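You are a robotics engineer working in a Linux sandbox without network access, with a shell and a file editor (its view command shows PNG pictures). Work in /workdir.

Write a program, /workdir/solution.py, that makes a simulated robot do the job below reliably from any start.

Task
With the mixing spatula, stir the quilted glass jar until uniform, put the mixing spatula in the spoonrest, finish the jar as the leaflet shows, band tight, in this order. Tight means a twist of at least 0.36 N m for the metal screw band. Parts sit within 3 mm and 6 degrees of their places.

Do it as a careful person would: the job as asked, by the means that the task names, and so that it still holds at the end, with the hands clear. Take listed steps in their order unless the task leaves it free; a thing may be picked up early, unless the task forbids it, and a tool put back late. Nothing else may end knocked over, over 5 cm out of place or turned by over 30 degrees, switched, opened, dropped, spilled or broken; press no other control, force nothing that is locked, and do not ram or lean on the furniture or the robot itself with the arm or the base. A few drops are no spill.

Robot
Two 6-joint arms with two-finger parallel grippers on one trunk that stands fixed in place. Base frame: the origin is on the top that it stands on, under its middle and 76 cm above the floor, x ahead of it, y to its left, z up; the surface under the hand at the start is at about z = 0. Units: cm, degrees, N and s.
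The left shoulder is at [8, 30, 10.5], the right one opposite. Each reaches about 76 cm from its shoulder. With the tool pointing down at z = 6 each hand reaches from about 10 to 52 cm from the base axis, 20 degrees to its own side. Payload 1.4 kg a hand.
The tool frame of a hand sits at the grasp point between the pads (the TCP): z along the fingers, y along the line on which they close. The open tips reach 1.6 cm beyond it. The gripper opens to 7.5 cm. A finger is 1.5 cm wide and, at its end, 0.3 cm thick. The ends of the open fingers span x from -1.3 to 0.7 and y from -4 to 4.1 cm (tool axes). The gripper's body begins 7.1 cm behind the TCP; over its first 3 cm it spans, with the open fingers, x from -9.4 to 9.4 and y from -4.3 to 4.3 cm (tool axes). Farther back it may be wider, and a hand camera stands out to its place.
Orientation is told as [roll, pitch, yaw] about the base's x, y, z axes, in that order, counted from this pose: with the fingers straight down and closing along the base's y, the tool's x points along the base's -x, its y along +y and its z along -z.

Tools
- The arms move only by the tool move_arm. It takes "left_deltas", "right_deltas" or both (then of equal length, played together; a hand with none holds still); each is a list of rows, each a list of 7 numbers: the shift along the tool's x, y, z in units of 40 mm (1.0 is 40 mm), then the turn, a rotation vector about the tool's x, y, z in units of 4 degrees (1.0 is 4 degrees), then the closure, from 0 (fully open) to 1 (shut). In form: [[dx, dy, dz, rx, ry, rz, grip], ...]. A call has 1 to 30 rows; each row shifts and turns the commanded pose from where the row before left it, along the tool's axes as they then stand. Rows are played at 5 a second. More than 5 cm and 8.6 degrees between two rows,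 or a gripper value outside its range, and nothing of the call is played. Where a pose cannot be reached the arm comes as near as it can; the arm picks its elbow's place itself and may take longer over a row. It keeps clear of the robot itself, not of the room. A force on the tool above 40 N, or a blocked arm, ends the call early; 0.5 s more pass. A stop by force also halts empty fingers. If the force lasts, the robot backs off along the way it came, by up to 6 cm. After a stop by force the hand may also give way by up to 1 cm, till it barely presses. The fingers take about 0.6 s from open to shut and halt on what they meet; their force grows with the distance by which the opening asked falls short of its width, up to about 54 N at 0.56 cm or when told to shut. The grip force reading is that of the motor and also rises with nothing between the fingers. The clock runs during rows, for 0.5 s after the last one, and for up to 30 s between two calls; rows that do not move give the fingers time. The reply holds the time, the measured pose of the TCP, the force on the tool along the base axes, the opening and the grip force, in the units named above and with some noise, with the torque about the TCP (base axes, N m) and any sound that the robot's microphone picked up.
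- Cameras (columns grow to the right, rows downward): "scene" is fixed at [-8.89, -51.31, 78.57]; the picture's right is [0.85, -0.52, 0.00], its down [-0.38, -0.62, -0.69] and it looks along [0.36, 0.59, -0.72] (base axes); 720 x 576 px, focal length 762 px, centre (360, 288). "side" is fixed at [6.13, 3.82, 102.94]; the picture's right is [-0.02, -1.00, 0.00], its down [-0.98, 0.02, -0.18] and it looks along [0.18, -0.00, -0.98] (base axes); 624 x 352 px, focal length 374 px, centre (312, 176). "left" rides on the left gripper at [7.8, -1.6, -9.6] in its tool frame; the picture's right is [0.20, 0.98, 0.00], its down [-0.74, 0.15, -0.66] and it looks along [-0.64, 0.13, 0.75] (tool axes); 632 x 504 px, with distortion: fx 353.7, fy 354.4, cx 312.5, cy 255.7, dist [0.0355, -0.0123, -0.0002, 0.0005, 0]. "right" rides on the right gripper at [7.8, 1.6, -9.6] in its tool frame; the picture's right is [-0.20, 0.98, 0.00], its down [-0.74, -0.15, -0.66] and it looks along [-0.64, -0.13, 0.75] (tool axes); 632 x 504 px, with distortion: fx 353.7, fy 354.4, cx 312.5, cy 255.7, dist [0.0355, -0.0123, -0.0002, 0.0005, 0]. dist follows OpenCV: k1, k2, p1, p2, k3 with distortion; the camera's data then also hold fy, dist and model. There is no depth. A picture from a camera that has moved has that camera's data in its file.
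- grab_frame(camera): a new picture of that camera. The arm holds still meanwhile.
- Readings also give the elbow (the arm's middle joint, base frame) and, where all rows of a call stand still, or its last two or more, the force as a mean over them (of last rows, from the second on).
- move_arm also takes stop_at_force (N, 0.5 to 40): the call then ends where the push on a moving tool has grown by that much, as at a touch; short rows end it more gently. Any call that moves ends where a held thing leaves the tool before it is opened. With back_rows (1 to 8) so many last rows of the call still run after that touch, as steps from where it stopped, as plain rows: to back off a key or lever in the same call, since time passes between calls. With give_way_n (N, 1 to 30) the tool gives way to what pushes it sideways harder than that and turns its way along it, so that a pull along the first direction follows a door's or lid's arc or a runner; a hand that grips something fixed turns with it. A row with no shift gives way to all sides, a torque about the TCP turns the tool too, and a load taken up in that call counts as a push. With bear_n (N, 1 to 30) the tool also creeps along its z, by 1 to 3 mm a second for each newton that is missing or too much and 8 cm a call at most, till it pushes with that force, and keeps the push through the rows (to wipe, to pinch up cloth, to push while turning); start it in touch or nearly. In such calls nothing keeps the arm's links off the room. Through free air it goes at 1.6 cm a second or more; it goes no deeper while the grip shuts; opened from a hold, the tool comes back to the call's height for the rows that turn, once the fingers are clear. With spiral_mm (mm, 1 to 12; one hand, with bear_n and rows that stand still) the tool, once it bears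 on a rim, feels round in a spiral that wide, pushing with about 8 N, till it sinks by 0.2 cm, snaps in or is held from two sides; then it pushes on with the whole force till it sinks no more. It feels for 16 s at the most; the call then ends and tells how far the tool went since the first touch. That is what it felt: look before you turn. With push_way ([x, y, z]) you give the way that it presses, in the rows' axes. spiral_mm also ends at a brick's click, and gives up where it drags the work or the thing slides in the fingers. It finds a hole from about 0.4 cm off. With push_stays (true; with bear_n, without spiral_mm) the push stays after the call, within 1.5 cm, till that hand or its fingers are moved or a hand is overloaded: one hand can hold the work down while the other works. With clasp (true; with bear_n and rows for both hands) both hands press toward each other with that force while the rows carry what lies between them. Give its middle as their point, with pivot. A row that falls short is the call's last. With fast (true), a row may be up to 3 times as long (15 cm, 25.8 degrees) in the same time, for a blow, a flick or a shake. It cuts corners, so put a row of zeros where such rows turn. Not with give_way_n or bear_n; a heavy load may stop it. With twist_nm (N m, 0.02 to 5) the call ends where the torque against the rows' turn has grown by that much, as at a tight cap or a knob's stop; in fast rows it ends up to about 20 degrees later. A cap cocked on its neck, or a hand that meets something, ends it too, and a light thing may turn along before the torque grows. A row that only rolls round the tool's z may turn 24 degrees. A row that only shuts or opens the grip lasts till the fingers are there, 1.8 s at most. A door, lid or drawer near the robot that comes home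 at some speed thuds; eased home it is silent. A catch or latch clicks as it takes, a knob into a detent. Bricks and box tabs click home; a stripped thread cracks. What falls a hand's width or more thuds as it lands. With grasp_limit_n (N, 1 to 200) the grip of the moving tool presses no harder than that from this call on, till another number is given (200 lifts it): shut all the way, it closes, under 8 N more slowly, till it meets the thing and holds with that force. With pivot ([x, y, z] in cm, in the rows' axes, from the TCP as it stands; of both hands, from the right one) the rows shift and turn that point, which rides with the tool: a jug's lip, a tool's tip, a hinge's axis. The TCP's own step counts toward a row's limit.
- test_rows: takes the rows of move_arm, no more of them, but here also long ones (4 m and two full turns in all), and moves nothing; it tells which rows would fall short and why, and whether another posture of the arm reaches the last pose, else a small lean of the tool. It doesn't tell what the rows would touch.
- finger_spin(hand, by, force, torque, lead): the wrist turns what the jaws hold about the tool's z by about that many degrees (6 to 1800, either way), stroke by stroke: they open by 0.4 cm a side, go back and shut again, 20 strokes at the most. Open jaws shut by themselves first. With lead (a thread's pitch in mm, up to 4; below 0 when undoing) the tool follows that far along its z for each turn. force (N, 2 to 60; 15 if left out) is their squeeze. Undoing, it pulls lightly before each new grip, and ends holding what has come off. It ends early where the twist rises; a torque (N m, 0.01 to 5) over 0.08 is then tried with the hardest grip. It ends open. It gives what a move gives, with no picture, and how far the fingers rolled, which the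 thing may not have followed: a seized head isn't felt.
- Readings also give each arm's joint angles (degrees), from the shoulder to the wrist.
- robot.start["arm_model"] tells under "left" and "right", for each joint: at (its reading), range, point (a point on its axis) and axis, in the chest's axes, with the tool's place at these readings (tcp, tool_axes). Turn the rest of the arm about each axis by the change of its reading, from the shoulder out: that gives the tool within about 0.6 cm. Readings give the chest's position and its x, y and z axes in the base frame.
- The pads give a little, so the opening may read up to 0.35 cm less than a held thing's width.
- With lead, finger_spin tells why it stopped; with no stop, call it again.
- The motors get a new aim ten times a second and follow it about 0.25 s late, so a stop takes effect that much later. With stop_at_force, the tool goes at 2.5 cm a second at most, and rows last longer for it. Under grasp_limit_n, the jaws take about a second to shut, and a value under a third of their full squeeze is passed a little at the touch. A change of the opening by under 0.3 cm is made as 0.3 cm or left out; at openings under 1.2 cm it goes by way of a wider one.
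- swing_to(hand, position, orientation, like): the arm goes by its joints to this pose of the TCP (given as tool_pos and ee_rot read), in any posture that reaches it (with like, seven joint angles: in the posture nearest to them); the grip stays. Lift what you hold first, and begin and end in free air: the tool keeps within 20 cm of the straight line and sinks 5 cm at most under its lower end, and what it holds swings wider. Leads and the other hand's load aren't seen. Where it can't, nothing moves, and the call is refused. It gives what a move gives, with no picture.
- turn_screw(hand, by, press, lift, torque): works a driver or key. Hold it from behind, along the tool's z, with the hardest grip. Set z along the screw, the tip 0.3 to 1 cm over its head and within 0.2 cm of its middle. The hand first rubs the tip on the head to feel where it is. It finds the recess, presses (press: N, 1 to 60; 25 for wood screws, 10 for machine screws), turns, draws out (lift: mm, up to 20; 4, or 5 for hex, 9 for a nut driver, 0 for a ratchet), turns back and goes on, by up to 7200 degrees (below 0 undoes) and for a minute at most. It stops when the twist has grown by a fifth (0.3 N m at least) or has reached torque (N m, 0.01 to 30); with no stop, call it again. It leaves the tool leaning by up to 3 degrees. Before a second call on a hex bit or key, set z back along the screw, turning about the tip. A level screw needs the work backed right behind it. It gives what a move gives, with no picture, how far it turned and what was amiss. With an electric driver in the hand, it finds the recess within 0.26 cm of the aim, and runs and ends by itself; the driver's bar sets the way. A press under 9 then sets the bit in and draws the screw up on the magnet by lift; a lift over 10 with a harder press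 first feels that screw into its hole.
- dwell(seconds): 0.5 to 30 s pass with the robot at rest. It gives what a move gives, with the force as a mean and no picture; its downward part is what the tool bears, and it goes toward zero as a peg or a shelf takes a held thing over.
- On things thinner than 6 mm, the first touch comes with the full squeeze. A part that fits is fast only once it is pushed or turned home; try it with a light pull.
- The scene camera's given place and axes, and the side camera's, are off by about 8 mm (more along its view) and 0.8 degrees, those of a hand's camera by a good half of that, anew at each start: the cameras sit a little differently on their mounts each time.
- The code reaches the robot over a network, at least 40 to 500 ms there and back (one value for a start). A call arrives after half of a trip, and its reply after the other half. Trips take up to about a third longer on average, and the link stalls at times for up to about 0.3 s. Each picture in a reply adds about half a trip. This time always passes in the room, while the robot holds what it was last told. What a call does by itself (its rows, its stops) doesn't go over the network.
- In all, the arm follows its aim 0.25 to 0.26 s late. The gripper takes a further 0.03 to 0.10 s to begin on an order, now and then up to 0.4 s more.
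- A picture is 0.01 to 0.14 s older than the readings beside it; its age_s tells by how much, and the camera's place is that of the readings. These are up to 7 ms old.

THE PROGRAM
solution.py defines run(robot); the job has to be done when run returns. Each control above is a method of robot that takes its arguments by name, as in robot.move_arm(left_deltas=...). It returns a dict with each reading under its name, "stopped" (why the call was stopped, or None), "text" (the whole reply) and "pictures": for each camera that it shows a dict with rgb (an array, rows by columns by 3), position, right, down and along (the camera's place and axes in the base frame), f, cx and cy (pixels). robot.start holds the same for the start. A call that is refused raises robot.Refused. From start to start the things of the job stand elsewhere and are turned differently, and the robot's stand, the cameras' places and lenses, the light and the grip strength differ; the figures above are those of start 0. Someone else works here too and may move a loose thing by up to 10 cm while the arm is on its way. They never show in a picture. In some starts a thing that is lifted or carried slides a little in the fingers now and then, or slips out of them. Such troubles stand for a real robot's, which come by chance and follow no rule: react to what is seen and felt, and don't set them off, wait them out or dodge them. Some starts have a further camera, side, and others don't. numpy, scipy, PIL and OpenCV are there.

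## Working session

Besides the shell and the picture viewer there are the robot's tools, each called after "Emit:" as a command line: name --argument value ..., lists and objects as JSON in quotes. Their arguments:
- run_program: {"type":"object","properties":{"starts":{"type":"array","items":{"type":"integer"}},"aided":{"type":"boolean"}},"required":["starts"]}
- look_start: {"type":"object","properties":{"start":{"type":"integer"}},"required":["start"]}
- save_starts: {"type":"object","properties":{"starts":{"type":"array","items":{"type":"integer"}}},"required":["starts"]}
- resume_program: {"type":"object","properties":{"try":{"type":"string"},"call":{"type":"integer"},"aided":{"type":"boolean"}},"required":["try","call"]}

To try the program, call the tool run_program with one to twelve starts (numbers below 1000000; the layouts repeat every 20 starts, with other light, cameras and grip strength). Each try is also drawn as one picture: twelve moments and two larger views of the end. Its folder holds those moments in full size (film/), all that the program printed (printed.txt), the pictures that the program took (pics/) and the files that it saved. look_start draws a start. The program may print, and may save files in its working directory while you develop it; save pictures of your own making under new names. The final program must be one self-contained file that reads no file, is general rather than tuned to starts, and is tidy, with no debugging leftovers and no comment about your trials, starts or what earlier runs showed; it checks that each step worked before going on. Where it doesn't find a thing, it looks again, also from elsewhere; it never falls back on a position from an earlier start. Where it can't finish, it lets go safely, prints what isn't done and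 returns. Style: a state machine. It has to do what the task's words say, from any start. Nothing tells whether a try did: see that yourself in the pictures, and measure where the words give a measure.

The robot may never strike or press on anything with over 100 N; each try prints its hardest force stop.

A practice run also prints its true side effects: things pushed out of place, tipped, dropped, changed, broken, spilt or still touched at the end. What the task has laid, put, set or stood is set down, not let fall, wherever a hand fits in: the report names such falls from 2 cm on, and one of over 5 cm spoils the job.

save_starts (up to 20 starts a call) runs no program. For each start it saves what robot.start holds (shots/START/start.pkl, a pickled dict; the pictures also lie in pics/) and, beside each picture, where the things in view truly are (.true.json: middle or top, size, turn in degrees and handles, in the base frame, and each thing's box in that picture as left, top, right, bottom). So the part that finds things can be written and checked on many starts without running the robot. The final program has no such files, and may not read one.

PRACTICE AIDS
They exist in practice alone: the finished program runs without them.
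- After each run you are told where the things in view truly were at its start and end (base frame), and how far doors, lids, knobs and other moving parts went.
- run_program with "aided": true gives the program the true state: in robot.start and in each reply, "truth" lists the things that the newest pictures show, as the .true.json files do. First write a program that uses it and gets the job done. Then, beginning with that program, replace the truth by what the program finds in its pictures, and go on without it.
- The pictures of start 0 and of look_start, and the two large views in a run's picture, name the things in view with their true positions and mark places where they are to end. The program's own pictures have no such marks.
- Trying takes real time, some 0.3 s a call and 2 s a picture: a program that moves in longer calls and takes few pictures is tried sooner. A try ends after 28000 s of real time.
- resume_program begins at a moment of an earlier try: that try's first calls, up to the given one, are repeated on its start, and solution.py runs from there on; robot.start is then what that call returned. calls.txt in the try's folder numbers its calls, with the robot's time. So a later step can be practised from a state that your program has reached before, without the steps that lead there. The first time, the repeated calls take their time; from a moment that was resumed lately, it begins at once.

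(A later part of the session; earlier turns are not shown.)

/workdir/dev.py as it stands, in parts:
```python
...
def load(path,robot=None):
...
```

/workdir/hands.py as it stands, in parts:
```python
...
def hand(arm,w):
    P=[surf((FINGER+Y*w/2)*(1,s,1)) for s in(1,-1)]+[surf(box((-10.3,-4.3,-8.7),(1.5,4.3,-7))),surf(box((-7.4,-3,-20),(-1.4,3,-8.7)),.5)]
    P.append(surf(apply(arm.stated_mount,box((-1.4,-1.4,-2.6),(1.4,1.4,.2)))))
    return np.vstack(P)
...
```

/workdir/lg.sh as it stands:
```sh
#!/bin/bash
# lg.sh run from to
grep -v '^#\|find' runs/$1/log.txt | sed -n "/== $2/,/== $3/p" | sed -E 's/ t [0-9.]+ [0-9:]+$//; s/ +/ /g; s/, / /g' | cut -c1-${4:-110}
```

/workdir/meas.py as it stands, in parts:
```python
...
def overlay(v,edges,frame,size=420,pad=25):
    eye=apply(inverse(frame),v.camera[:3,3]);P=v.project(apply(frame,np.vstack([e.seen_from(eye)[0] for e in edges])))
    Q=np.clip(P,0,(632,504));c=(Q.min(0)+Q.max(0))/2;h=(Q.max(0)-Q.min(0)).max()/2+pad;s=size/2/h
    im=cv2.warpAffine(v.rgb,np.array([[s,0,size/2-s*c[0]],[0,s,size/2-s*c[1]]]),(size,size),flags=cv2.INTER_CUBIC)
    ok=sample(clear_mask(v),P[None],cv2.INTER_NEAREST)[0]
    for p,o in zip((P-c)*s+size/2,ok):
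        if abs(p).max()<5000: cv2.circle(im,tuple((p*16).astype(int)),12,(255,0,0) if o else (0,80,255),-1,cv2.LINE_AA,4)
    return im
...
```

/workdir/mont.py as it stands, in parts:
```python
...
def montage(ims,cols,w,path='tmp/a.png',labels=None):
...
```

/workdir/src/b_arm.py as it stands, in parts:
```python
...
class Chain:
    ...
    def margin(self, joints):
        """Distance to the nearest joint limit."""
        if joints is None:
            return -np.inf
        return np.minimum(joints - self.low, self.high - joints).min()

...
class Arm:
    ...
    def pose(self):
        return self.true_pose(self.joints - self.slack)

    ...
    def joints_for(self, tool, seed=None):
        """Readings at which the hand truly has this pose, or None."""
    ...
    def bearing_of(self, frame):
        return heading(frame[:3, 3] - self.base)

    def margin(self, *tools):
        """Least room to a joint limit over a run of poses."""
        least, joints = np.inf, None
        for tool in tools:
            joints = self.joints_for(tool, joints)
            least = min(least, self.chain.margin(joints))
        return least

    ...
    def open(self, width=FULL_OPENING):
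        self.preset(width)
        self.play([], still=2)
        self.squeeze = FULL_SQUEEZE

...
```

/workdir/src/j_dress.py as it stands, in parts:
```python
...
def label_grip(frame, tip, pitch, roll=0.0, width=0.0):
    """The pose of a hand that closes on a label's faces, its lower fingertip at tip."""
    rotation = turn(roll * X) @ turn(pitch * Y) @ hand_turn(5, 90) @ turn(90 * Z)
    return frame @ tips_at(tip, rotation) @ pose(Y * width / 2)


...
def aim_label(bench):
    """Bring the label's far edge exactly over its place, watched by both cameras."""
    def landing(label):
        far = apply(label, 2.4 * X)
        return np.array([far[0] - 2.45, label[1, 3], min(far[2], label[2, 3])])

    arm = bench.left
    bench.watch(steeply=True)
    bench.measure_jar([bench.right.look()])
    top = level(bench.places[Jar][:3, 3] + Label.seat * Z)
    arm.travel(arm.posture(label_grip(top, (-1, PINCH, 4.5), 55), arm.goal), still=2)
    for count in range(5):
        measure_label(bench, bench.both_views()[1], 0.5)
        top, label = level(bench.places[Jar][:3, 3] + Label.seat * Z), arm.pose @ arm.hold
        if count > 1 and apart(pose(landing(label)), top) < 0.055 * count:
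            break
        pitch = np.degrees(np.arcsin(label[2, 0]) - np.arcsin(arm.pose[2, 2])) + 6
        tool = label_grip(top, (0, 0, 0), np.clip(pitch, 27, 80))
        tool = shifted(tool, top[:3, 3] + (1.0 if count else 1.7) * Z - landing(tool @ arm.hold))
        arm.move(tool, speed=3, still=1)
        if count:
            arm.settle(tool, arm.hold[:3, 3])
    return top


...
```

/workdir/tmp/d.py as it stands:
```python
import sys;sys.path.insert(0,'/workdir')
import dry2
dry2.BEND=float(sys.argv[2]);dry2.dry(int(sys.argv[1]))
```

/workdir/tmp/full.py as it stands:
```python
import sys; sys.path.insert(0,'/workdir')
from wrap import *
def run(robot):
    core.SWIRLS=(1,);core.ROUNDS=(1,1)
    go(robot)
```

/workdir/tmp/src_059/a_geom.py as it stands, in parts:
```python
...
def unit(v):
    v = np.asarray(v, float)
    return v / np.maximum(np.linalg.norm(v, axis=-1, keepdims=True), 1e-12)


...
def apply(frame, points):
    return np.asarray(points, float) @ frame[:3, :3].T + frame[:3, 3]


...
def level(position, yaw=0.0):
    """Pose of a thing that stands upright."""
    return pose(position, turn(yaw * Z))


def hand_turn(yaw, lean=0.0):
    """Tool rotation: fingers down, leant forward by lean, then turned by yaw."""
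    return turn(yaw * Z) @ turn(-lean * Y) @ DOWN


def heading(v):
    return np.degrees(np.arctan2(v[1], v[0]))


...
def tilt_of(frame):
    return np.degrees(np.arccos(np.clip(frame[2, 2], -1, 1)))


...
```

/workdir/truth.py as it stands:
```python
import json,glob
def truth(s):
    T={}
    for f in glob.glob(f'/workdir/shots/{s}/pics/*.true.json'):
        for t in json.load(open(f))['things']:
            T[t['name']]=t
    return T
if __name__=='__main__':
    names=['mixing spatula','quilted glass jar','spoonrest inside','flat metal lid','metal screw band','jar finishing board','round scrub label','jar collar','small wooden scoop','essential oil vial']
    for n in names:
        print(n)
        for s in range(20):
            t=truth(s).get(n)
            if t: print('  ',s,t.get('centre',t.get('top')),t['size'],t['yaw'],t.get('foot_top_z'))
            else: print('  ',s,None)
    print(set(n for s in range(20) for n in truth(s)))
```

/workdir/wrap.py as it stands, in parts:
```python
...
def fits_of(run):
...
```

```bash
cd /workdir && cat > tmp/v.py <<'E'
import sys;sys.path.insert(0,'/workdir')
from wrap import *
from hands import hand,cKDTree
for f in glob.glob(f'/workdir/runs/059_start29/c*.pkl'):
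    d=pickle.load(open(f,'rb'))
    if d['state']=='smooth the label': break
b=d['bench'];L,R=b.arms;jar=b.places[Jar];top=level(jar[:3,3]+10.3*Z)
HL=hand(L,1)[::4];HR=hand(R,7.5)[::4]
P=np.vstack([apply(label_grip(top,t,p),HL) for t,p in [((-1,-.8,4.5),55),((-.8,-.8,2.2),80),((-.8,-.8,1),60),((-.8,-.8,.1),27),((-.8,-.8,.1),94),((-1.6,-.8,1.6),94),((.8,-.8,1.2),80)]])
K=cKDTree(P);out=[]
for dy in (-180,-165,-150,-137,-125):
  for lean in (-70,-60,-50,-42,-35):
    for dist in (24,27,30):
      for u in (-.5,-.25,0,.25,.5):
       for v in (-.38,-.2):
        rotation = hand_turn(R.bearing_of(jar) +dy, lean)
        sight = R.mount[:3, 3] + dist * R.mount[:3, :3] @ unit((u, v, 1))
        tool = pose(jar[:3, 3] + 11.5 * Z - rotation @ sight, rotation)
        q=R.joints_for(tool,np.array([R.bearing_of(jar) - 26, 26, 72, 79, 25, 93]))
        if R.chain.margin(q)<7: continue
        H=apply(tool,HR);c=K.query(H)[0].min();r=unit((tool@R.mount)[:3,3]-top[:3,3])
        if c>2.2: out.append((round(np.degrees(np.arcsin(r[2]))),round(heading(r)),round(c,1),dy,lean,dist,u,v,q.round().tolist()))
for o in sorted(out,reverse=True)[:14]: print(*o)
print([o for o in out if o[3:8]==(-137,-70,27,0,-.38)])
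for o in sorted([o for o in out if o[6]==0],reverse=True)[:8]: print(*o)
E
python tmp/v.py
```

```text
57 -25 2.9 -137 -35 27 -0.5 -0.38 [23.0, 32.0, 57.0, 79.0, 58.0, 107.0]
56 -19 3.6 -137 -42 27 -0.5 -0.2 [24.0, 34.0, 59.0, 71.0, 52.0, 111.0]
53 -32 3.4 -137 -42 27 -0.5 -0.38 [20.0, 29.0, 68.0, 71.0, 51.0, 105.0]
52 -16 3.2 -125 -50 24 -0.5 -0.2 [25.0, 45.0, 53.0, 75.0, 42.0, 97.0]
52 -28 5.7 -137 -50 30 -0.5 -0.2 [20.0, 36.0, 57.0, 73.0, 43.0, 106.0]
52 -28 4.1 -137 -50 27 -0.5 -0.2 [21.0, 31.0, 70.0, 62.0, 44.0, 109.0]
48 -27 3.3 -125 -50 24 -0.5 -0.38 [21.0, 43.0, 59.0, 76.0, 42.0, 91.0]
48 -39 5.3 -137 -50 30 -0.5 -0.38 [14.0, 32.0, 66.0, 73.0, 42.0, 99.0]
48 -39 3.2 -137 -50 27 -0.5 -0.38 [17.0, 28.0, 77.0, 63.0, 43.0, 102.0]
46 -24 3.6 -125 -60 24 -0.5 -0.2 [23.0, 45.0, 61.0, 69.0, 32.0, 94.0]
46 -36 6.2 -137 -60 30 -0.5 -0.2 [16.0, 34.0, 70.0, 62.0, 33.0, 104.0]
46 -36 3.9 -137 -60 27 -0.5 -0.2 [18.0, 30.0, 81.0, 51.0, 33.0, 108.0]
42 -77 2.5 -137 -70 30 0 -0.38 [7.0, 10.0, 112.0, 62.0, 22.0, 84.0]
41 -33 3.7 -125 -60 24 -0.5 -0.38 [19.0, 45.0, 65.0, 71.0, 32.0, 86.0]
[]
42 -77 2.5 -137 -70 30 0 -0.38 [7.0, 10.0, 112.0, 62.0, 22.0, 84.0]
```

```bash
cd /workdir && cp tmp/src_059/f_bench.py src/f_bench.py && sed -i 's/bench.watch(steeply=True)/bench.watch()/' src/j_dress.py
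(timeout 560 python tmp/d.py 8 85 2>&1 | tail -4 | cut -c1-900) & (timeout 560 python tmp/d.py 14 40 2>&1 | tail -4 | cut -c1-900); wait; cp tmp/full.py solution.py
```

```text
8 {} t 563 calls 232 stir/hands -0.1@swirl:98; tighten band/joint 0.8@tighten_band:136; tighten band/spatula 0.6@tighten_band:146; tighten band/hands -0.0@twist_band:112; take label/collar 0.0@hold_board:31; stick label on/joint 0.6@let_go:51; take collar/vial 0.6@pick_up:22
14 {} t 564 calls 233 stir/hands -0.0@swirl:98; tighten band/joint 0.8@tighten_band:136; tighten band/spatula 0.6@hold_jar:98; tighten band/hands -0.0@twist_band:112; take label/collar 0.0@hold_board:31; stick label on/joint 0.6@let_go:51; take collar/vial 0.6@pick_up:22
```

Emit:
run_program --starts '[27,33,34,15,45,50,52,57,40,41,42,43]' --aided true

```text
start 27: the program ran to its end; ended at 854 s after 426 calls; force stops 0; side effects: none; picture: runs/060_start27/film.png
truly, at the start (base frame, cm): mixing spatula middle [19.8, -16.6, 0.3], turned -2.0 degrees; quilted glass jar middle [31.1, 5.1, 5.1], turned -90.0 degrees; spoonrest inside top [42.0, -7.5, 0.4], turned -90.0 degrees; flat metal lid middle [25.3, 15.3, 2.1], turned -90.0 degrees; round scrub label middle [43.1, 29.9, 3.9], turned -91.0 degrees; jar collar middle [41.7, 11.6, 1.7], turned -91.0 degrees; small wooden scoop middle [46.2, 23.4, 4.5], turned -91.0 degrees; essential oil vial middle [46.2, 17.9, 3.6], turned -91.0 degrees; metal screw band middle [28.5, 24.9, 0.8], turned -60.0 degrees; jar finishing board middle [42.6, 19.0, 2.0], turned -91.0 degrees; lid middle [33.5, 41.5, 7.5], turned -80.0 degrees; vanilla cap middle [26.0, 34.5, 9.8], turned -78.0 degrees; medium measuring spoon middle [30.9, -25.0, 0.6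], turned 7.0 degrees; small measuring spoon middle [29.1, -29.9, 0.5], turned -2.0 degrees; lavender oil bottle middle [33.5, 41.5, 4.0], turned -80.0 degrees; vanilla extract bottle middle [26.0, 34.5, 5.1], turned -78.0 degrees
truly, at the end (base frame, cm): mixing spatula middle [42.0, -6.9, 0.7], turned 89.0 degrees; quilted glass jar middle [31.6, 5.9, 5.1], turned -93.0 degrees; spoonrest inside top [42.0, -7.5, 0.4], turned -90.0 degrees; flat metal lid middle [31.6, 5.9, 10.2], turned 30.0 degrees; round scrub label middle [31.8, 5.9, 10.4], turned -93.0 degrees; jar collar middle [31.6, 5.8, 10.0], turned -91.0 degrees; small wooden scoop middle [31.5, 1.0, 10.1], turned -90.0 degrees; essential oil vial middle [31.6, 10.7, 9.8], turned -91.0 degrees; metal screw band middle [31.6, 5.9, 9.7], turned 109.0 degrees; vanilla cap middle [26.0, 34.5, 9.8], turned -78.0 degrees; vanilla extract bottle middle [26.0, 34.5, 5.1], turned -78.0 degrees; lid middle [33.5, 41.5, 7.5], turned -80.0 degrees; small measuring spoon middle [29.1, -29.9, 0.5], turned -2.0 degrees; medium measuring spoon middle [30.9, -25.0, 0.6], turned 7.0 degrees; lavender oil bottle middle [33.5, 41.5, 4.0], turned -80.0 degrees; lid middle [30.0, 48.5, 7.5], turned -105.0 degrees
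The jar is finished.

start 33: the program ran to its end; ended at 1087 s after 574 calls; force stops 0; side effects: none; picture: runs/060_start33/film.png
truly, at the start (base frame, cm): mixing spatula middle [25.8, -16.3, 0.3], turned 2.0 degrees; quilted glass jar middle [31.1, 5.1, 5.1], turned -90.0 degrees; spoonrest inside top [42.0, -7.5, 0.4], turned -90.0 degrees; flat metal lid middle [25.6, 14.4, 2.1], turned -93.0 degrees; round scrub label middle [43.4, 30.4, 3.9], turned -90.0 degrees; jar collar middle [42.2, 12.1, 1.7], turned -90.0 degrees; small wooden scoop middle [46.6, 24.0, 4.5], turned -90.0 degrees; essential oil vial middle [46.6, 18.5, 3.6], turned -90.0 degrees; metal screw band middle [28.5, 24.9, 0.8], turned -60.0 degrees; jar finishing board middle [43.0, 19.5, 2.0], turned -90.0 degrees; lid middle [33.5, 41.5, 7.5], turned -80.0 degrees; vanilla cap middle [26.0, 34.5, 9.8], turned -78.0 degrees; medium measuring spoon middle [30.9, -25.0, 0.6], turned 7.0 degrees; lavender oil bottle middle [33.5, 41.5, 4.0], turned -80.0 degrees; small measuring spoon middle [29.1, -29.9, 0.5], turned -2.0 degrees; vanilla extract bottle middle [26.0, 34.5, 5.1], turned -78.0 degrees
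truly, at the end (base frame, cm): mixing spatula middle [42.0, -7.3, 0.7], turned 89.0 degrees; quilted glass jar middle [31.4, 5.7, 5.1], turned -87.0 degrees; spoonrest inside top [42.0, -7.5, 0.4], turned -90.0 degrees; flat metal lid middle [31.3, 5.7, 10.2], turned 59.0 degrees; round scrub label middle [31.3, 5.7, 10.4], turned -86.0 degrees; jar collar middle [30.9, 7.1, 10.0], turned -99.0 degrees; small wooden scoop middle [30.3, 4.1, 13.7], turned -120.0 degrees; essential oil vial middle [35.9, 15.2, 0.6], turned -137.0 degrees; metal screw band middle [31.4, 5.7, 9.7], turned -47.0 degrees; vanilla cap middle [26.0, 34.5, 9.8], turned -78.0 degrees; vanilla extract bottle middle [26.0, 34.5, 5.1], turned -78.0 degrees; lid middle [33.5, 41.5, 7.5], turned -80.0 degrees; small measuring spoon middle [29.1, -29.9, 0.5], turned -2.0 degrees; medium measuring spoon middle [30.9, -25.0, 0.6], turned 7.0 degrees; lavender oil bottle middle [33.5, 41.5, 4.0], turned -80.0 degrees; lid middle [30.0, 48.5, 7.5], turned -105.0 degrees
truly, parts that move: kitchen scale tare button slides from 0 (shut) to 2 (open) mm: -0 at the start, -0 to -0 on the way, -0 at the end
! stand the vial in its ear 427  the collar is no longer where it was
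! take the vial 452  the vial is no longer where it was
! take the vial 476  the vial is no longer where it was
! take the vial 500  the vial is no longer where it was
! take the vial 568  the vial is nowhere to be seen
Not done: take the vial; stand the vial in its ear

start 34: the program ran to its end; ended at 793 s after 433 calls; force stops 0; side effects: none; picture: runs/060_start34/film.png
truly, at the start (base frame, cm): mixing spatula middle [14.2, -15.1, 0.3], turned 22.0 degrees; quilted glass jar middle [31.1, 5.1, 5.1], turned -90.0 degrees; spoonrest inside top [42.0, -7.5, 0.4], turned -90.0 degrees; flat metal lid middle [20.1, 19.4, 2.1], turned -91.0 degrees; round scrub label middle [43.4, 30.4, 3.9], turned -90.0 degrees; jar collar middle [42.2, 12.1, 1.7], turned -90.0 degrees; small wooden scoop middle [46.6, 24.0, 4.5], turned -90.0 degrees; essential oil vial middle [46.6, 18.5, 3.6], turned -90.0 degrees; metal screw band middle [28.5, 24.9, 0.8], turned -60.0 degrees; jar finishing board middle [43.0, 19.5, 2.0], turned -90.0 degrees; lid middle [33.5, 41.5, 7.5], turned -80.0 degrees; vanilla cap middle [26.0, 34.5, 9.8], turned -78.0 degrees; medium measuring spoon middle [30.9, -25.0, 0.6], turned 7.0 degrees; small measuring spoon middle [29.1, -29.9, 0.5], turned -2.0 degrees; lavender oil bottle middle [33.5, 41.5, 4.0], turned -80.0 degrees; vanilla extract bottle middle [26.0, 34.5, 5.1], turned -78.0 degrees
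truly, at the end (base frame, cm): mixing spatula middle [41.8, -7.3, 0.7], turned 92.0 degrees; quilted glass jar middle [31.1, 5.5, 5.1], turned -92.0 degrees; spoonrest inside top [42.0, -7.5, 0.4], turned -90.0 degrees; flat metal lid middle [31.1, 5.5, 10.2], turned -108.0 degrees; round scrub label middle [31.1, 5.5, 10.4], turned -92.0 degrees; jar collar middle [31.1, 5.4, 10.0], turned -89.0 degrees; small wooden scoop middle [31.2, 0.6, 10.2], turned -90.0 degrees; essential oil vial middle [30.9, 10.2, 9.8], turned -87.0 degrees; metal screw band middle [31.1, 5.5, 9.7], turned 18.0 degrees; vanilla cap middle [26.0, 34.5, 9.8], turned -78.0 degrees; vanilla extract bottle middle [26.0, 34.5, 5.1], turned -78.0 degrees; lid middle [33.5, 41.5, 7.5], turned -80.0 degrees; small measuring spoon middle [29.1, -29.9, 0.5], turned -2.0 degrees; medium measuring spoon middle [30.9, -25.0, 0.6], turned 7.0 degrees; lavender oil bottle middle [33.5, 41.5, 4.0], turned -80.0 degrees; lid middle [30.0, 48.5, 7.5], turned -105.0 degrees
The jar is finished.

start 15: the program ran to its end; ended at 751 s after 436 calls; force stops 0; side effects: none; picture: runs/060_start15/film.png
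truly, at the start (base frame, cm): mixing spatula middle [22.6, -16.6, 0.3], turned -19.0 degrees; quilted glass jar middle [31.1, 5.1, 5.1], turned -90.0 degrees; spoonrest inside top [42.0, -7.5, 0.4], turned -90.0 degrees; flat metal lid middle [25.3, 14.9, 2.1], turned -106.0 degrees; round scrub label middle [43.4, 30.4, 3.9], turned -90.0 degrees; jar collar middle [42.2, 12.1, 1.7], turned -90.0 degrees; small wooden scoop middle [46.6, 24.0, 4.5], turned -90.0 degrees; essential oil vial middle [46.6, 18.5, 3.6], turned -90.0 degrees; metal screw band middle [28.5, 24.9, 0.8], turned -60.0 degrees; jar finishing board middle [43.0, 19.5, 2.0], turned -90.0 degrees; lid middle [33.5, 41.5, 7.5], turned -80.0 degrees; vanilla cap middle [26.0, 34.5, 9.8], turned -78.0 degrees; medium measuring spoon middle [30.9, -25.0, 0.6], turned 7.0 degrees; small measuring spoon middle [29.1, -29.9, 0.5], turned -2.0 degrees; lavender oil bottle middle [33.5, 41.5, 4.0], turned -80.0 degrees; vanilla extract bottle middle [26.0, 34.5, 5.1], turned -78.0 degrees
truly, at the end (base frame, cm): mixing spatula middle [41.9, -7.4, 0.7], turned 90.0 degrees; quilted glass jar middle [31.1, 6.2, 5.1], turned -93.0 degrees; spoonrest inside top [42.0, -7.5, 0.4], turned -90.0 degrees; flat metal lid middle [31.1, 6.1, 10.2], turned -118.0 degrees; round scrub label middle [31.2, 6.1, 10.4], turned -93.0 degrees; jar collar middle [31.1, 6.1, 10.0], turned -90.0 degrees; small wooden scoop middle [31.1, 1.3, 10.2], turned -89.0 degrees; essential oil vial middle [31.0, 11.0, 9.8], turned -89.0 degrees; metal screw band middle [31.1, 6.2, 9.7], turned 19.0 degrees; vanilla cap middle [26.0, 34.5, 9.8], turned -78.0 degrees; vanilla extract bottle middle [26.0, 34.5, 5.1], turned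 -78.0 degrees; lid middle [33.5, 41.5, 7.5], turned -80.0 degrees; small measuring spoon middle [29.1, -29.9, 0.5], turned -2.0 degrees; medium measuring spoon middle [30.9, -25.0, 0.6], turned 7.0 degrees; lavender oil bottle middle [33.5, 41.5, 4.0], turned -80.0 degrees; lid middle [30.0, 48.5, 7.5], turned -105.0 degrees
truly, parts that move: kitchen scale tare button slides from 0 (shut) to 2 (open) mm: -0 at the start, -0 to -0 on the way, -0 at the end
The jar is finished.

start 45: the program ran to its end; ended at 735 s after 418 calls; force stops 0; side effects: none; picture: runs/060_start45/film.png
truly, at the start (base frame, cm): mixing spatula middle [17.8, -17.6, 0.3], turned -2.0 degrees; quilted glass jar middle [31.1, 5.1, 5.1], turned -90.0 degrees; spoonrest inside top [42.0, -7.5, 0.4], turned -90.0 degrees; flat metal lid middle [24.4, 15.5, 2.1], turned -77.0 degrees; round scrub label middle [43.4, 30.4, 3.9], turned -90.0 degrees; jar collar middle [42.2, 12.1, 1.7], turned -90.0 degrees; small wooden scoop middle [46.6, 24.0, 4.5], turned -90.0 degrees; essential oil vial middle [46.6, 18.5, 3.6], turned -90.0 degrees; metal screw band middle [28.5, 24.9, 0.8], turned -60.0 degrees; jar finishing board middle [43.0, 19.5, 2.0], turned -90.0 degrees; lid middle [33.5, 41.5, 7.5], turned -80.0 degrees; vanilla cap middle [26.0, 34.5, 9.8], turned -78.0 degrees; medium measuring spoon middle [30.9, -25.0, 0.6], turned 7.0 degrees; small measuring spoon middle [29.1, -29.9, 0.5], turned -2.0 degrees; lavender oil bottle middle [33.5, 41.5, 4.0], turned -80.0 degrees; vanilla extract bottle middle [26.0, 34.5, 5.1], turned -78.0 degrees
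truly, at the end (base frame, cm): mixing spatula middle [42.0, -6.9, 0.8], turned 89.0 degrees; quilted glass jar middle [31.0, 5.3, 5.1], turned -90.0 degrees; spoonrest inside top [42.0, -7.5, 0.4], turned -90.0 degrees; flat metal lid middle [31.0, 5.3, 10.2], turned -71.0 degrees; round scrub label middle [31.0, 5.3, 10.4], turned -90.0 degrees; jar collar middle [31.0, 5.2, 10.0], turned -91.0 degrees; small wooden scoop middle [30.9, 0.4, 10.2], turned -91.0 degrees; essential oil vial middle [31.1, 10.1, 9.8], turned -90.0 degrees; metal screw band middle [31.0, 5.3, 9.7], turned 104.0 degrees; vanilla cap middle [26.0, 34.5, 9.8], turned -78.0 degrees; vanilla extract bottle middle [26.0, 34.5, 5.1], turned -78.0 degrees; lid middle [33.5, 41.5, 7.5], turned -80.0 degrees; small measuring spoon middle [29.1, -29.9, 0.5], turned -2.0 degrees; medium measuring spoon middle [30.9, -25.0, 0.6], turned 7.0 degrees; lavender oil bottle middle [33.5, 41.5, 4.0], turned -80.0 degrees; lid middle [30.0, 48.5, 7.5], turned -105.0 degrees
truly, parts that move: kitchen scale tare button slides from 0 (shut) to 2 (open) mm: -0 at the start, -0 to -0 on the way, -0 at the end
The jar is finished.

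start 50: the program ran to its end; ended at 825 s after 421 calls; force stops 0; side effects: none; picture: runs/060_start50/film.png
truly, at the start (base frame, cm): mixing spatula middle [16.6, -14.0, 0.3], turned 7.0 degrees; quilted glass jar middle [31.1, 5.1, 5.1], turned -90.0 degrees; spoonrest inside top [42.0, -7.5, 0.4], turned -90.0 degrees; flat metal lid middle [24.9, 15.5, 2.1], turned -89.0 degrees; round scrub label middle [43.4, 30.4, 3.9], turned -90.0 degrees; jar collar middle [42.2, 12.1, 1.7], turned -90.0 degrees; small wooden scoop middle [46.6, 24.0, 4.5], turned -90.0 degrees; essential oil vial middle [46.6, 18.5, 3.6], turned -90.0 degrees; metal screw band middle [28.5, 24.9, 0.8], turned -60.0 degrees; jar finishing board middle [43.0, 19.5, 2.0], turned -90.0 degrees; lid middle [33.5, 41.5, 7.5], turned -80.0 degrees; vanilla cap middle [26.0, 34.5, 9.8], turned -78.0 degrees; medium measuring spoon middle [30.9, -25.0, 0.6], turned 7.0 degrees; small measuring spoon middle [29.1, -29.9, 0.5], turned -2.0 degrees; lavender oil bottle middle [33.5, 41.5, 4.0], turned -80.0 degrees; vanilla extract bottle middle [26.0, 34.5, 5.1], turned -78.0 degrees
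truly, at the end (base frame, cm): mixing spatula middle [41.7, -7.2, 0.7], turned 90.0 degrees; quilted glass jar middle [31.3, 6.0, 5.1], turned -93.0 degrees; spoonrest inside top [42.0, -7.5, 0.4], turned -90.0 degrees; flat metal lid middle [31.3, 6.0, 10.2], turned -89.0 degrees; round scrub label middle [31.4, 6.0, 10.4], turned -89.0 degrees; jar collar middle [31.3, 5.9, 10.0], turned -87.0 degrees; small wooden scoop middle [31.5, 1.1, 10.2], turned -87.0 degrees; essential oil vial middle [31.0, 10.8, 9.8], turned -90.0 degrees; metal screw band middle [31.3, 6.0, 9.7], turned 0.0 degrees; vanilla cap middle [26.0, 34.5, 9.8], turned -78.0 degrees; vanilla extract bottle middle [26.0, 34.5, 5.1], turned -78.0 degrees; lid middle [33.5, 41.5, 7.5], turned -80.0 degrees; small measuring spoon middle [29.1, -29.9, 0.5], turned -2.0 degrees; medium measuring spoon middle [30.9, -25.0, 0.6], turned 7.0 degrees; lavender oil bottle middle [33.5, 41.5, 4.0], turned -80.0 degrees; lid middle [30.0, 48.5, 7.5], turned -105.0 degrees
truly, parts that move: kitchen scale tare button slides from 0 (shut) to 2 (open) mm: -0 at the start, -0 to -0 on the way, -0 at the end
The jar is finished.

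start 52: the program ran to its end; ended at 733 s after 417 calls; force stops 0; side effects: none; picture: runs/060_start52/film.png
truly, at the start (base frame, cm): mixing spatula middle [15.8, -14.9, 0.3], turned 12.0 degrees; quilted glass jar middle [31.1, 5.1, 5.1], turned -90.0 degrees; spoonrest inside top [42.0, -7.5, 0.4], turned -90.0 degrees; flat metal lid middle [21.3, 14.4, 2.1], turned -111.0 degrees; round scrub label middle [43.4, 30.4, 3.9], turned -90.0 degrees; jar collar middle [42.2, 12.1, 1.7], turned -90.0 degrees; small wooden scoop middle [46.6, 24.0, 4.5], turned -90.0 degrees; essential oil vial middle [46.6, 18.5, 3.6], turned -90.0 degrees; metal screw band middle [28.5, 24.9, 0.8], turned -60.0 degrees; jar finishing board middle [43.0, 19.5, 2.0], turned -90.0 degrees; lid middle [33.5, 41.5, 7.5], turned -80.0 degrees; vanilla cap middle [26.0, 34.5, 9.8], turned -78.0 degrees; medium measuring spoon middle [30.9, -25.0, 0.6], turned 7.0 degrees; lavender oil bottle middle [33.5, 41.5, 4.0], turned -80.0 degrees; small measuring spoon middle [29.1, -29.9, 0.5], turned -2.0 degrees; vanilla extract bottle middle [26.0, 34.5, 5.1], turned -78.0 degrees
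truly, at the end (base frame, cm): mixing spatula middle [41.4, -7.2, 0.7], turned 91.0 degrees; quilted glass jar middle [31.0, 5.7, 5.1], turned -93.0 degrees; spoonrest inside top [42.0, -7.5, 0.4], turned -90.0 degrees; flat metal lid middle [31.0, 5.7, 10.2], turned -15.0 degrees; round scrub label middle [31.0, 5.8, 10.4], turned -93.0 degrees; jar collar middle [31.0, 5.8, 10.0], turned -94.0 degrees; small wooden scoop middle [30.7, 0.9, 10.2], turned -91.0 degrees; essential oil vial middle [31.3, 10.6, 9.8], turned -90.0 degrees; metal screw band middle [31.0, 5.7, 9.7], turned 107.0 degrees; vanilla cap middle [26.0, 34.5, 9.8], turned -78.0 degrees; vanilla extract bottle middle [26.0, 34.5, 5.1], turned -78.0 degrees; lid middle [33.5, 41.5, 7.5], turned -80.0 degrees; lavender oil bottle middle [33.5, 41.5, 4.0], turned -80.0 degrees; small measuring spoon middle [29.1, -29.9, 0.5], turned -2.0 degrees; medium measuring spoon middle [30.9, -25.0, 0.6], turned 7.0 degrees; lid middle [30.0, 48.5, 7.5], turned -105.0 degrees
truly, parts that move: kitchen scale tare button slides from 0 (shut) to 2 (open) mm: -0 at the start, -0 to -0 on the way, -0 at the end
The jar is finished.

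start 57: the program ran to its end; ended at 989 s after 515 calls; force stops 0; side effects: none; picture: runs/060_start57/film.png
truly, at the start (base frame, cm): mixing spatula middle [18.4, -19.3, 0.3], turned 0.0 degrees; quilted glass jar middle [31.1, 5.1, 5.1], turned -90.0 degrees; spoonrest inside top [42.0, -7.5, 0.4], turned -90.0 degrees; flat metal lid middle [22.0, 14.5, 2.1], turned -95.0 degrees; round scrub label middle [43.4, 30.4, 3.9], turned -90.0 degrees; jar collar middle [42.2, 12.1, 1.7], turned -90.0 degrees; small wooden scoop middle [46.6, 24.0, 4.5], turned -90.0 degrees; essential oil vial middle [46.6, 18.5, 3.6], turned -90.0 degrees; metal screw band middle [28.5, 24.9, 0.8], turned -60.0 degrees; jar finishing board middle [43.0, 19.5, 2.0], turned -90.0 degrees; lid middle [33.5, 41.5, 7.5], turned -80.0 degrees; vanilla cap middle [26.0, 34.5, 9.8], turned -78.0 degrees; medium measuring spoon middle [30.9, -25.0, 0.6], turned 7.0 degrees; small measuring spoon middle [29.1, -29.9, 0.5], turned -2.0 degrees; lavender oil bottle middle [33.5, 41.5, 4.0], turned -80.0 degrees; vanilla extract bottle middle [26.0, 34.5, 5.1], turned -78.0 degrees
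truly, at the end (base frame, cm): mixing spatula middle [41.9, -7.0, 0.7], turned 90.0 degrees; quilted glass jar middle [31.3, 6.1, 5.1], turned -91.0 degrees; spoonrest inside top [42.0, -7.5, 0.4], turned -90.0 degrees; flat metal lid middle [31.3, 6.2, 10.2], turned -88.0 degrees; round scrub label middle [31.4, 6.0, 10.4], turned -84.0 degrees; jar collar middle [31.4, 6.2, 10.0], turned -89.0 degrees; small wooden scoop middle [31.5, 1.3, 10.2], turned -87.0 degrees; essential oil vial middle [31.3, 11.1, 9.8], turned -90.0 degrees; metal screw band middle [31.3, 6.1, 9.7], turned 17.0 degrees; vanilla cap middle [26.0, 34.5, 9.8], turned -78.0 degrees; vanilla extract bottle middle [26.0, 34.5, 5.1], turned -78.0 degrees; lid middle [33.5, 41.5, 7.5], turned -80.0 degrees; small measuring spoon middle [29.1, -29.9, 0.5], turned -2.0 degrees; medium measuring spoon middle [30.9, -25.0, 0.6], turned 7.0 degrees; lavender oil bottle middle [33.5, 41.5, 4.0], turned -80.0 degrees; lid middle [30.0, 48.5, 7.5], turned -105.0 degrees
truly, parts that move: kitchen scale tare button slides from 0 (shut) to 2 (open) mm: -0 at the start, -0 to -0 on the way, -0 at the end
! take the spatula 88  the spatula is no longer where it was
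! stir 125  the spatula slipped out of the hand
The jar is finished.

start 40: the program ran to its end; ended at 843 s after 484 calls; force stops 0; side effects: none; picture: runs/060_start40/film.png
truly, at the start (base frame, cm): mixing spatula middle [16.3, -14.1, 0.3], turned -16.0 degrees; quilted glass jar middle [31.1, 5.1, 5.1], turned -90.0 degrees; spoonrest inside top [42.0, -7.5, 0.4], turned -90.0 degrees; flat metal lid middle [21.0, 13.7, 2.1], turned -93.0 degrees; round scrub label middle [43.4, 30.4, 3.9], turned -90.0 degrees; jar collar middle [42.2, 12.1, 1.7], turned -90.0 degrees; small wooden scoop middle [46.6, 24.0, 4.5], turned -90.0 degrees; essential oil vial middle [46.6, 18.5, 3.6], turned -90.0 degrees; metal screw band middle [28.5, 24.9, 0.8], turned -60.0 degrees; jar finishing board middle [43.0, 19.5, 2.0], turned -90.0 degrees; lid middle [33.5, 41.5, 7.5], turned -80.0 degrees; vanilla cap middle [26.0, 34.5, 9.8], turned -78.0 degrees; medium measuring spoon middle [30.9, -25.0, 0.6], turned 7.0 degrees; small measuring spoon middle [29.1, -29.9, 0.5], turned -2.0 degrees; lavender oil bottle middle [33.5, 41.5, 4.0], turned -80.0 degrees; vanilla extract bottle middle [26.0, 34.5, 5.1], turned -78.0 degrees
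truly, at the end (base frame, cm): mixing spatula middle [42.0, -7.0, 0.7], turned 91.0 degrees; quilted glass jar middle [31.4, 5.4, 5.1], turned -89.0 degrees; spoonrest inside top [42.0, -7.5, 0.4], turned -90.0 degrees; flat metal lid middle [31.3, 5.4, 10.2], turned -6.0 degrees; round scrub label middle [31.7, 4.9, 10.4], turned -95.0 degrees; jar collar middle [31.3, 5.3, 10.0], turned -88.0 degrees; small wooden scoop middle [31.5, 0.5, 10.2], turned -87.0 degrees; essential oil vial middle [31.1, 10.2, 9.8], turned -88.0 degrees; metal screw band middle [31.4, 5.4, 9.7], turned 14.0 degrees; vanilla cap middle [26.0, 34.5, 9.8], turned -78.0 degrees; vanilla extract bottle middle [26.0, 34.5, 5.1], turned -78.0 degrees; lid middle [33.5, 41.5, 7.5], turned -80.0 degrees; small measuring spoon middle [29.1, -29.9, 0.5], turned -2.0 degrees; medium measuring spoon middle [30.9, -25.0, 0.6], turned 7.0 degrees; lavender oil bottle middle [33.5, 41.5, 4.0], turned -80.0 degrees; lid middle [30.0, 48.5, 7.5], turned -105.0 degrees
truly, parts that move: kitchen scale tare button slides from 0 (shut) to 2 (open) mm: -0 at the start, -0 to -0 on the way, -0 at the end
! smooth the label 361  the label is off the middle
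The jar is finished.

start 41: the program ran to its end; ended at 709 s after 415 calls; force stops 0; side effects: none; picture: runs/060_start41/film.png
truly, at the start (base frame, cm): mixing spatula middle [25.9, -13.3, 0.3], turned -12.0 degrees; quilted glass jar middle [31.1, 5.1, 5.1], turned -90.0 degrees; spoonrest inside top [42.0, -7.5, 0.4], turned -90.0 degrees; flat metal lid middle [21.4, 16.1, 2.1], turned -90.0 degrees; round scrub label middle [43.2, 30.9, 3.9], turned -91.0 degrees; jar collar middle [41.8, 12.6, 1.7], turned -91.0 degrees; small wooden scoop middle [46.4, 24.5, 4.5], turned -91.0 degrees; essential oil vial middle [46.3, 19.0, 3.6], turned -91.0 degrees; metal screw band middle [28.5, 24.9, 0.8], turned -60.0 degrees; jar finishing board middle [42.7, 20.0, 2.0], turned -91.0 degrees; lid middle [33.5, 41.5, 7.5], turned -80.0 degrees; vanilla cap middle [26.0, 34.5, 9.8], turned -78.0 degrees; medium measuring spoon middle [30.9, -25.0, 0.6], turned 7.0 degrees; small measuring spoon middle [29.1, -29.9, 0.5], turned -2.0 degrees; lavender oil bottle middle [33.5, 41.5, 4.0], turned -80.0 degrees; vanilla extract bottle middle [26.0, 34.5, 5.1], turned -78.0 degrees
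truly, at the end (base frame, cm): mixing spatula middle [41.7, -7.5, 0.7], turned 89.0 degrees; quilted glass jar middle [31.2, 5.8, 5.1], turned -88.0 degrees; spoonrest inside top [42.0, -7.5, 0.4], turned -90.0 degrees; flat metal lid middle [31.3, 5.9, 10.2], turned -86.0 degrees; round scrub label middle [31.4, 5.8, 10.4], turned -93.0 degrees; jar collar middle [31.2, 5.8, 10.0], turned -91.0 degrees; small wooden scoop middle [31.2, 0.9, 10.2], turned -91.0 degrees; essential oil vial middle [31.3, 10.7, 9.8], turned -91.0 degrees; metal screw band middle [31.2, 5.8, 9.7], turned 116.0 degrees; vanilla cap middle [26.0, 34.5, 9.8], turned -78.0 degrees; vanilla extract bottle middle [26.0, 34.5, 5.1], turned -78.0 degrees; lid middle [33.5, 41.5, 7.5], turned -80.0 degrees; small measuring spoon middle [29.1, -29.9, 0.5], turned -2.0 degrees; medium measuring spoon middle [30.9, -25.0, 0.6], turned 7.0 degrees; lavender oil bottle middle [33.5, 41.5, 4.0], turned -80.0 degrees; lid middle [30.0, 48.5, 7.5], turned -105.0 degrees
truly, parts that move: kitchen scale tare button slides from 0 (shut) to 2 (open) mm: -0 at the start, -0 to -0 on the way, -0 at the end
The jar is finished.

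start 42: the program ran to its end; ended at 839 s after 443 calls; force stops 0; side effects: none; picture: runs/060_start42/film.png
truly, at the start (base frame, cm): mixing spatula middle [17.6, -14.3, 0.3], turned -10.0 degrees; quilted glass jar middle [31.1, 5.1, 5.1], turned -90.0 degrees; spoonrest inside top [42.0, -7.5, 0.4], turned -90.0 degrees; flat metal lid middle [20.5, 13.7, 2.1], turned -82.0 degrees; round scrub label middle [43.4, 30.4, 3.9], turned -90.0 degrees; jar collar middle [42.2, 12.1, 1.7], turned -90.0 degrees; small wooden scoop middle [46.6, 24.0, 4.5], turned -90.0 degrees; essential oil vial middle [46.6, 18.5, 3.6], turned -90.0 degrees; metal screw band middle [28.5, 24.9, 0.8], turned -60.0 degrees; jar finishing board middle [43.0, 19.5, 2.0], turned -90.0 degrees; lid middle [33.5, 41.5, 7.5], turned -80.0 degrees; vanilla cap middle [26.0, 34.5, 9.8], turned -78.0 degrees; medium measuring spoon middle [30.9, -25.0, 0.6], turned 7.0 degrees; small measuring spoon middle [29.1, -29.9, 0.5], turned -2.0 degrees; lavender oil bottle middle [33.5, 41.5, 4.0], turned -80.0 degrees; vanilla extract bottle middle [26.0, 34.5, 5.1], turned -78.0 degrees
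truly, at the end (base frame, cm): mixing spatula middle [41.9, -7.4, 0.7], turned 91.0 degrees; quilted glass jar middle [30.7, 5.6, 5.1], turned -91.0 degrees; spoonrest inside top [42.0, -7.5, 0.4], turned -90.0 degrees; flat metal lid middle [30.7, 5.6, 10.2], turned 31.0 degrees; round scrub label middle [30.6, 5.8, 10.4], turned -88.0 degrees; jar collar middle [30.6, 5.6, 10.0], turned -89.0 degrees; small wooden scoop middle [30.7, 0.7, 10.2], turned -89.0 degrees; essential oil vial middle [30.5, 10.4, 9.8], turned -89.0 degrees; metal screw band middle [30.7, 5.6, 9.7], turned 114.0 degrees; vanilla cap middle [26.0, 34.5, 9.8], turned -78.0 degrees; vanilla extract bottle middle [26.0, 34.5, 5.1], turned -78.0 degrees; lid middle [33.5, 41.5, 7.5], turned -80.0 degrees; small measuring spoon middle [29.1, -29.9, 0.5], turned -2.0 degrees; medium measuring spoon middle [30.9, -25.0, 0.6], turned 7.0 degrees; lavender oil bottle middle [33.5, 41.5, 4.0], turned -80.0 degrees; lid middle [30.0, 48.5, 7.5], turned -105.0 degrees
truly, parts that move: kitchen scale tare button slides from 0 (shut) to 2 (open) mm: -0 at the start, -0 to -0 on the way, -0 at the end
The jar is finished.

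start 43: the program ran to its end; ended at 831 s after 421 calls; force stops 0; side effects: none; picture: runs/060_start43/film.png
truly, at the start (base frame, cm): mixing spatula middle [28.2, -18.2, 0.3], turned 1.0 degrees; quilted glass jar middle [31.1, 5.1, 5.1], turned -90.0 degrees; spoonrest inside top [42.0, -7.5, 0.4], turned -90.0 degrees; flat metal lid middle [22.7, 14.5, 2.1], turned -71.0 degrees; round scrub label middle [43.4, 30.4, 3.9], turned -90.0 degrees; jar collar middle [42.2, 12.1, 1.7], turned -90.0 degrees; small wooden scoop middle [46.6, 24.0, 4.5], turned -90.0 degrees; essential oil vial middle [46.6, 18.5, 3.6], turned -90.0 degrees; metal screw band middle [28.5, 24.9, 0.8], turned -60.0 degrees; jar finishing board middle [43.0, 19.5, 2.0], turned -90.0 degrees; lid middle [33.5, 41.5, 7.5], turned -80.0 degrees; vanilla cap middle [26.0, 34.5, 9.8], turned -78.0 degrees; medium measuring spoon middle [30.9, -25.0, 0.6], turned 7.0 degrees; small measuring spoon middle [29.1, -29.9, 0.5], turned -2.0 degrees; lavender oil bottle middle [33.5, 41.5, 4.0], turned -80.0 degrees; vanilla extract bottle middle [26.0, 34.5, 5.1], turned -78.0 degrees
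truly, at the end (base frame, cm): mixing spatula middle [41.9, -7.5, 0.7], turned 89.0 degrees; quilted glass jar middle [31.2, 6.0, 5.1], turned -92.0 degrees; spoonrest inside top [42.0, -7.5, 0.4], turned -90.0 degrees; flat metal lid middle [31.2, 5.9, 10.2], turned -69.0 degrees; round scrub label middle [31.3, 6.1, 10.4], turned -87.0 degrees; jar collar middle [31.2, 6.0, 10.0], turned -88.0 degrees; small wooden scoop middle [31.4, 1.1, 10.1], turned -88.0 degrees; essential oil vial middle [31.0, 10.9, 9.8], turned -89.0 degrees; metal screw band middle [31.2, 6.0, 9.7], turned 17.0 degrees; vanilla cap middle [26.0, 34.5, 9.8], turned -78.0 degrees; vanilla extract bottle middle [26.0, 34.5, 5.1], turned -78.0 degrees; lid middle [33.5, 41.5, 7.5], turned -80.0 degrees; small measuring spoon middle [29.1, -29.9, 0.5], turned -2.0 degrees; medium measuring spoon middle [30.9, -25.0, 0.6], turned 7.0 degrees; lavender oil bottle middle [33.5, 41.5, 4.0], turned -80.0 degrees; lid middle [30.0, 48.5, 7.5], turned -105.0 degrees
truly, parts that move: kitchen scale tare button slides from 0 (shut) to 2 (open) mm: -0 at the start, -0 to -0 on the way, -0 at the end
The jar is finished.
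```

```bash
cd /workdir; cp -r src tmp/src_060; ./lg.sh 060_start33 'stand the scoop' xx 130 | grep -v 'lid\|band\|label' | head -48; echo; ./lg.sh 060_start40 'stick the label' 'take the collar' 130 | grep -v '_label'
```

```text
== stand the scoop in its ear call 374
 fit 108 collar ['r377'] [31.17 4.66 8.97] y-0 t0 q0.62 d0.39 T [31.4 5.7 10.0] 
 fit 109 collar ['l376'] [31.46 4.71 8.95] y0 t0 q0.60 d0.32 T [31.4 5.7 10.0] 
 fit 110 scoop _held ['l376' 'r377'] [31.24 -0.26 11.94] y-0 t1 q0.86 d0.32 T [31.3 0.8 15.8] 1
 fit 111 collar ['r384'] [31.18 4.68 8.95] y-0 t0 q0.59 d0.31 T [31.4 5.7 10.0] 
 fit 112 collar ['l383'] [31.48 4.77 9.01] y0 t0 q0.60 d0.37 T [31.4 5.7 10.0] 
 fit 113 scoop _held ['l383' 'r384'] [31.26 -0.1 10.91] y-0 t1 q0.88 d0.46 T [31.3 0.8 14.7] 
 fit 114 collar ['r394'] [31.16 4.67 8.96] y0 t0 q0.60 d0.36 T [31.4 5.7 10.0] 
 fit 115 collar ['l393'] [31.48 4.75 9.03] y0 t0 q0.60 d0.39 T [31.4 5.7 10.0] 
 fit 116 scoop _held ['l393' 'r394'] [31.56 -0.07 10.97] y0 t0 q0.90 d0.44 T [31.5 0.9 14.8] 1
 shut 398 1.76 [ 0.7 -0.7 0.4]
 ~ 399 scoop [31.6 0.9 10.2] y-92 t0
 ~ 400 scoop [31.6 0.9 10.2] y-88 t0
 fit 117 collar ['l401'] [31.41 4.74 8.93] y0 t0 q0.57 d0.13 T [31.4 5.7 10.0] 
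 fit 118 scoop ['l401'] [31.57 -0.09 6.04] y0 t0 q0.64 d0.28 T [31.6 0.9 10.2] 
== take the vial call 402
 fit 119 vial ['l405'] [47.2 17.01 0.14] y0 t0 q0.63 d0.30 T [46.6 18.5 3.6] 
 fit 120 vial ['l407'] [47.36 17.09 0.11] y0 t0 q0.68 d0.18 T [46.6 18.5 3.6] 
 land 412 [ 0.1 -0.04 0.03]
 shut 413 1.3 [-0.1 0.2 0.6]
== stand the vial in its ear call 414
 fit 121 collar ['r417'] [31.16 4.66 9.02] y1 t0 q0.61 d0.33 T [31.4 5.7 10.0] 
 fit 122 collar ['l416'] [31.39 4.8 8.91] y-1 t0 q0.57 d0.29 T [31.4 5.7 10.0] 
 fit 123 vial _held ['l416' 'r417'] [31.69 9.53 11.34] y-0 t0 q0.61 d0.32 T [30.8 10.4 14.8] 
 fit 124 collar ['r420'] [31.15 4.68 9.01] y0 t0 q0.60 d0.33 T [31.4 5.7 10.0] 
 fit 125 collar ['l419'] [31.4 4.77 8.95] y-1 t0 q0.55 d0.30 T [31.4 5.7 10.0] 
 fit 126 vial _held ['l419' 'r420'] [31.47 9.61 11.21] y-1 t2 q0.69 d0.24 T [30.6 10.5 14.4] 
 ~ 421 collar [31.3 5.8 10.7] y-89 t12
 ~ 421 scoop [31.4 1.1 11.9] y-89 t12
 ~ 422 collar [30.9 7.1 10. ] y-99 t49
 ~ 422 scoop [30.4 4. 13.7] y-122 t55
 shut 424 1.32 [ 0.8 -0.8 0.6]
 ~ 425 vial [32. 15.7 0.7] y-119 t87
 ~ 426 vial [35.9 15.2 0.6] y-137 t85
 fit 127 collar ['l427'] [31.18 4.68 8.87] y0 t0 q0.34 d0.24 T [30.9 7.1 10.0] 50
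!! stand the vial in its ear 427 the collar is no longer where it was
== take the vial call 432
 fit 129 vial ['l452'] [35.5 15.63 0.59] y0 t0 q0.17 d1.49 T [35.9 15.2 0.6] 85
!! take the vial 452 the vial is no longer where it was
== take the vial call 456
 fit 131 vial ['l476'] [35.44 15.71 0.67] y0 t0 q0.21 d1.57 T [35.9 15.2 0.6] 85
!! take the vial 476 the vial is no longer where it was
== take the vial call 480
 fit 133 vial ['l500'] [35.54 15.68 0.58] y0 t0 q0.19 d1.47 T [35.9 15.2 0.6] 85
!! take the vial 500 the vial is no longer where it was
== take the vial call 504
!! take the vial 568 the vial is nowhere to be seen
end call 574 t 1086.7 13:01:53 support [np.int64(4002) np.int64(1586)]

== stick the label on call 301
 fit 56 band ['r305'] [31.33 5.42 8.45] y-0 t0 q0.82 d0.20 T [31.4 5.5 9.7] 
 fit 57 band ['r308'] [31.36 5.42 8.46] y-0 t0 q0.75 d0.12 T [31.4 5.5 9.7] 
 fit 58 band ['l307'] [31.03 5.69 8.48] y-0 t0 q0.64 d0.45 T [31.4 5.5 9.7] 
 fit 66 band ['r311'] [31.35 5.45 8.44] y-0 t0 q0.78 d0.41 T [31.4 5.5 9.7] 
 fit 67 band ['l310'] [31.17 5.83 8.48] y-0 t0 q0.77 d0.44 T [31.4 5.5 9.7] 
 fit 75 band ['r315'] [31.31 5.45 8.47] y-0 t0 q0.69 d0.43 T [31.4 5.5 9.7] 
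 fit 76 band ['l314'] [31.13 5.74 8.32] y-0 t0 q0.64 d0.35 T [31.4 5.5 9.7] 
 fit 84 band ['r318'] [31.34 5.46 8.45] y-0 t0 q0.70 d0.37 T [31.4 5.5 9.7] 
 fit 85 band ['l317'] [31.41 5.57 8.29] y-0 t0 q0.62 d0.14 T [31.4 5.5 9.7] 
 fit 93 band ['r323'] [31.36 5.45 8.47] y-0 t0 q0.69 d0.18 T [31.4 5.5 9.7] 
 fit 94 band ['l322'] [31.06 5.65 8.38] y-0 t0 q0.63 d0.37 T [31.4 5.5 9.7] 
 ~ 328 lid [31.3 5.5 10.2] y-3 t0
 ~ 328 label [31.7 5.1 10.8] y-91 t7
 ~ 329 label [31.7 5.1 10.8] y-91 t4
 ~ 331 label [31.8 4.8 10.7] y-94 t0
 one_sided 331 1.55
 ~ 332 label [31.8 4.9 10.4] y-94 t0
== smooth the label call 335
 fit 102 band ['r361'] [31.26 5.31 8.47] y-0 t0 q0.74 d0.42 T [31.4 5.4 9.7] 
 fit 103 label ['r361'] [31.64 5.16 9.79] y-0 t0 q0.75 d0.41 T [31.8 4.9 10.4] 
!! smooth the label 361 the label is off the middle
== smooth the label call 366
 fit 104 band ['r393'] [31.28 5.29 8.54] y-0 t0 q0.78 d0.21 T [31.4 5.4 9.7] 
 fit 105 label ['r393'] [31.56 5.27 9.78] y-0 t0 q0.64 d0.32 T [31.8 4.9 10.4] 
== take the collar call 394
```

```bash
cd /workdir && cat > tmp/v.py <<'E'
import sys;sys.path.insert(0,'/workdir')
from wrap import *
ims=[]
fits,V=fits_of('060_start33')
for k in (120,126):
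    f=fits[k];ims+=[overlay(V[n],f['edges'],f['F'],330) for n in f['views'][:2]]
f=fits[125];ims+=[overlay(V[n],f['edges'],f['F'],330) for n in f['views'][:2]]
fits,V=fits_of('060_start40')
t=lambda f:np.array(f['truth'].get('centre',f['truth'].get('top')))
for k in (58,67,76,85,94):
    g=max(fits[k+1:k+8],key=lambda f:f['q']);T=V.get(g['views'][0]).tool
    print('p%.0f'%-np.degrees(np.arcsin(T[2,2])),(g['F'][:3,3]-fits[k]['F'][:3,3]).round(2),'t%.0f q%.2f'%(tilt_of(g['F']),g['q']),'T',(t(g)-t(fits[k])+.8*Z).round(1),g['truth']['tilt'])
for k in (85,94):
    g=max(fits[k+1:k+8],key=lambda f:f['q'])
    ims+=[overlay(V[fits[k]['views'][0]],fits[k]['edges'],fits[k]['F'],330)]+[overlay(V[n],g['edges'],g['F'],330) for n in g['views']]
for k in (103,105):
    f=fits[k];ims+=[overlay(V[n],f['edges'],f['F'],330) for n in f['views'][:2]]
montage(ims,4,330)
E
python tmp/v.py
```

```text
p55 [ 0.22 -0.43  5.23] t12 q0.78 T [ 0.  -0.4  5.4] 11
p71 [-0.47  0.03  2.64] t32 q0.77 T [-0.5  0.   3. ] 38
p45 [ 0.13 -0.11  2.54] t25 q0.65 T [0.  0.  2.6] 25
p27 [-0.02  0.2   2.26] t12 q0.78 T [-0.1  0.2  2.4] 14
p27 [0.05 0.38 2.16] t15 q0.75 T [0.  0.  2.6] 15
```

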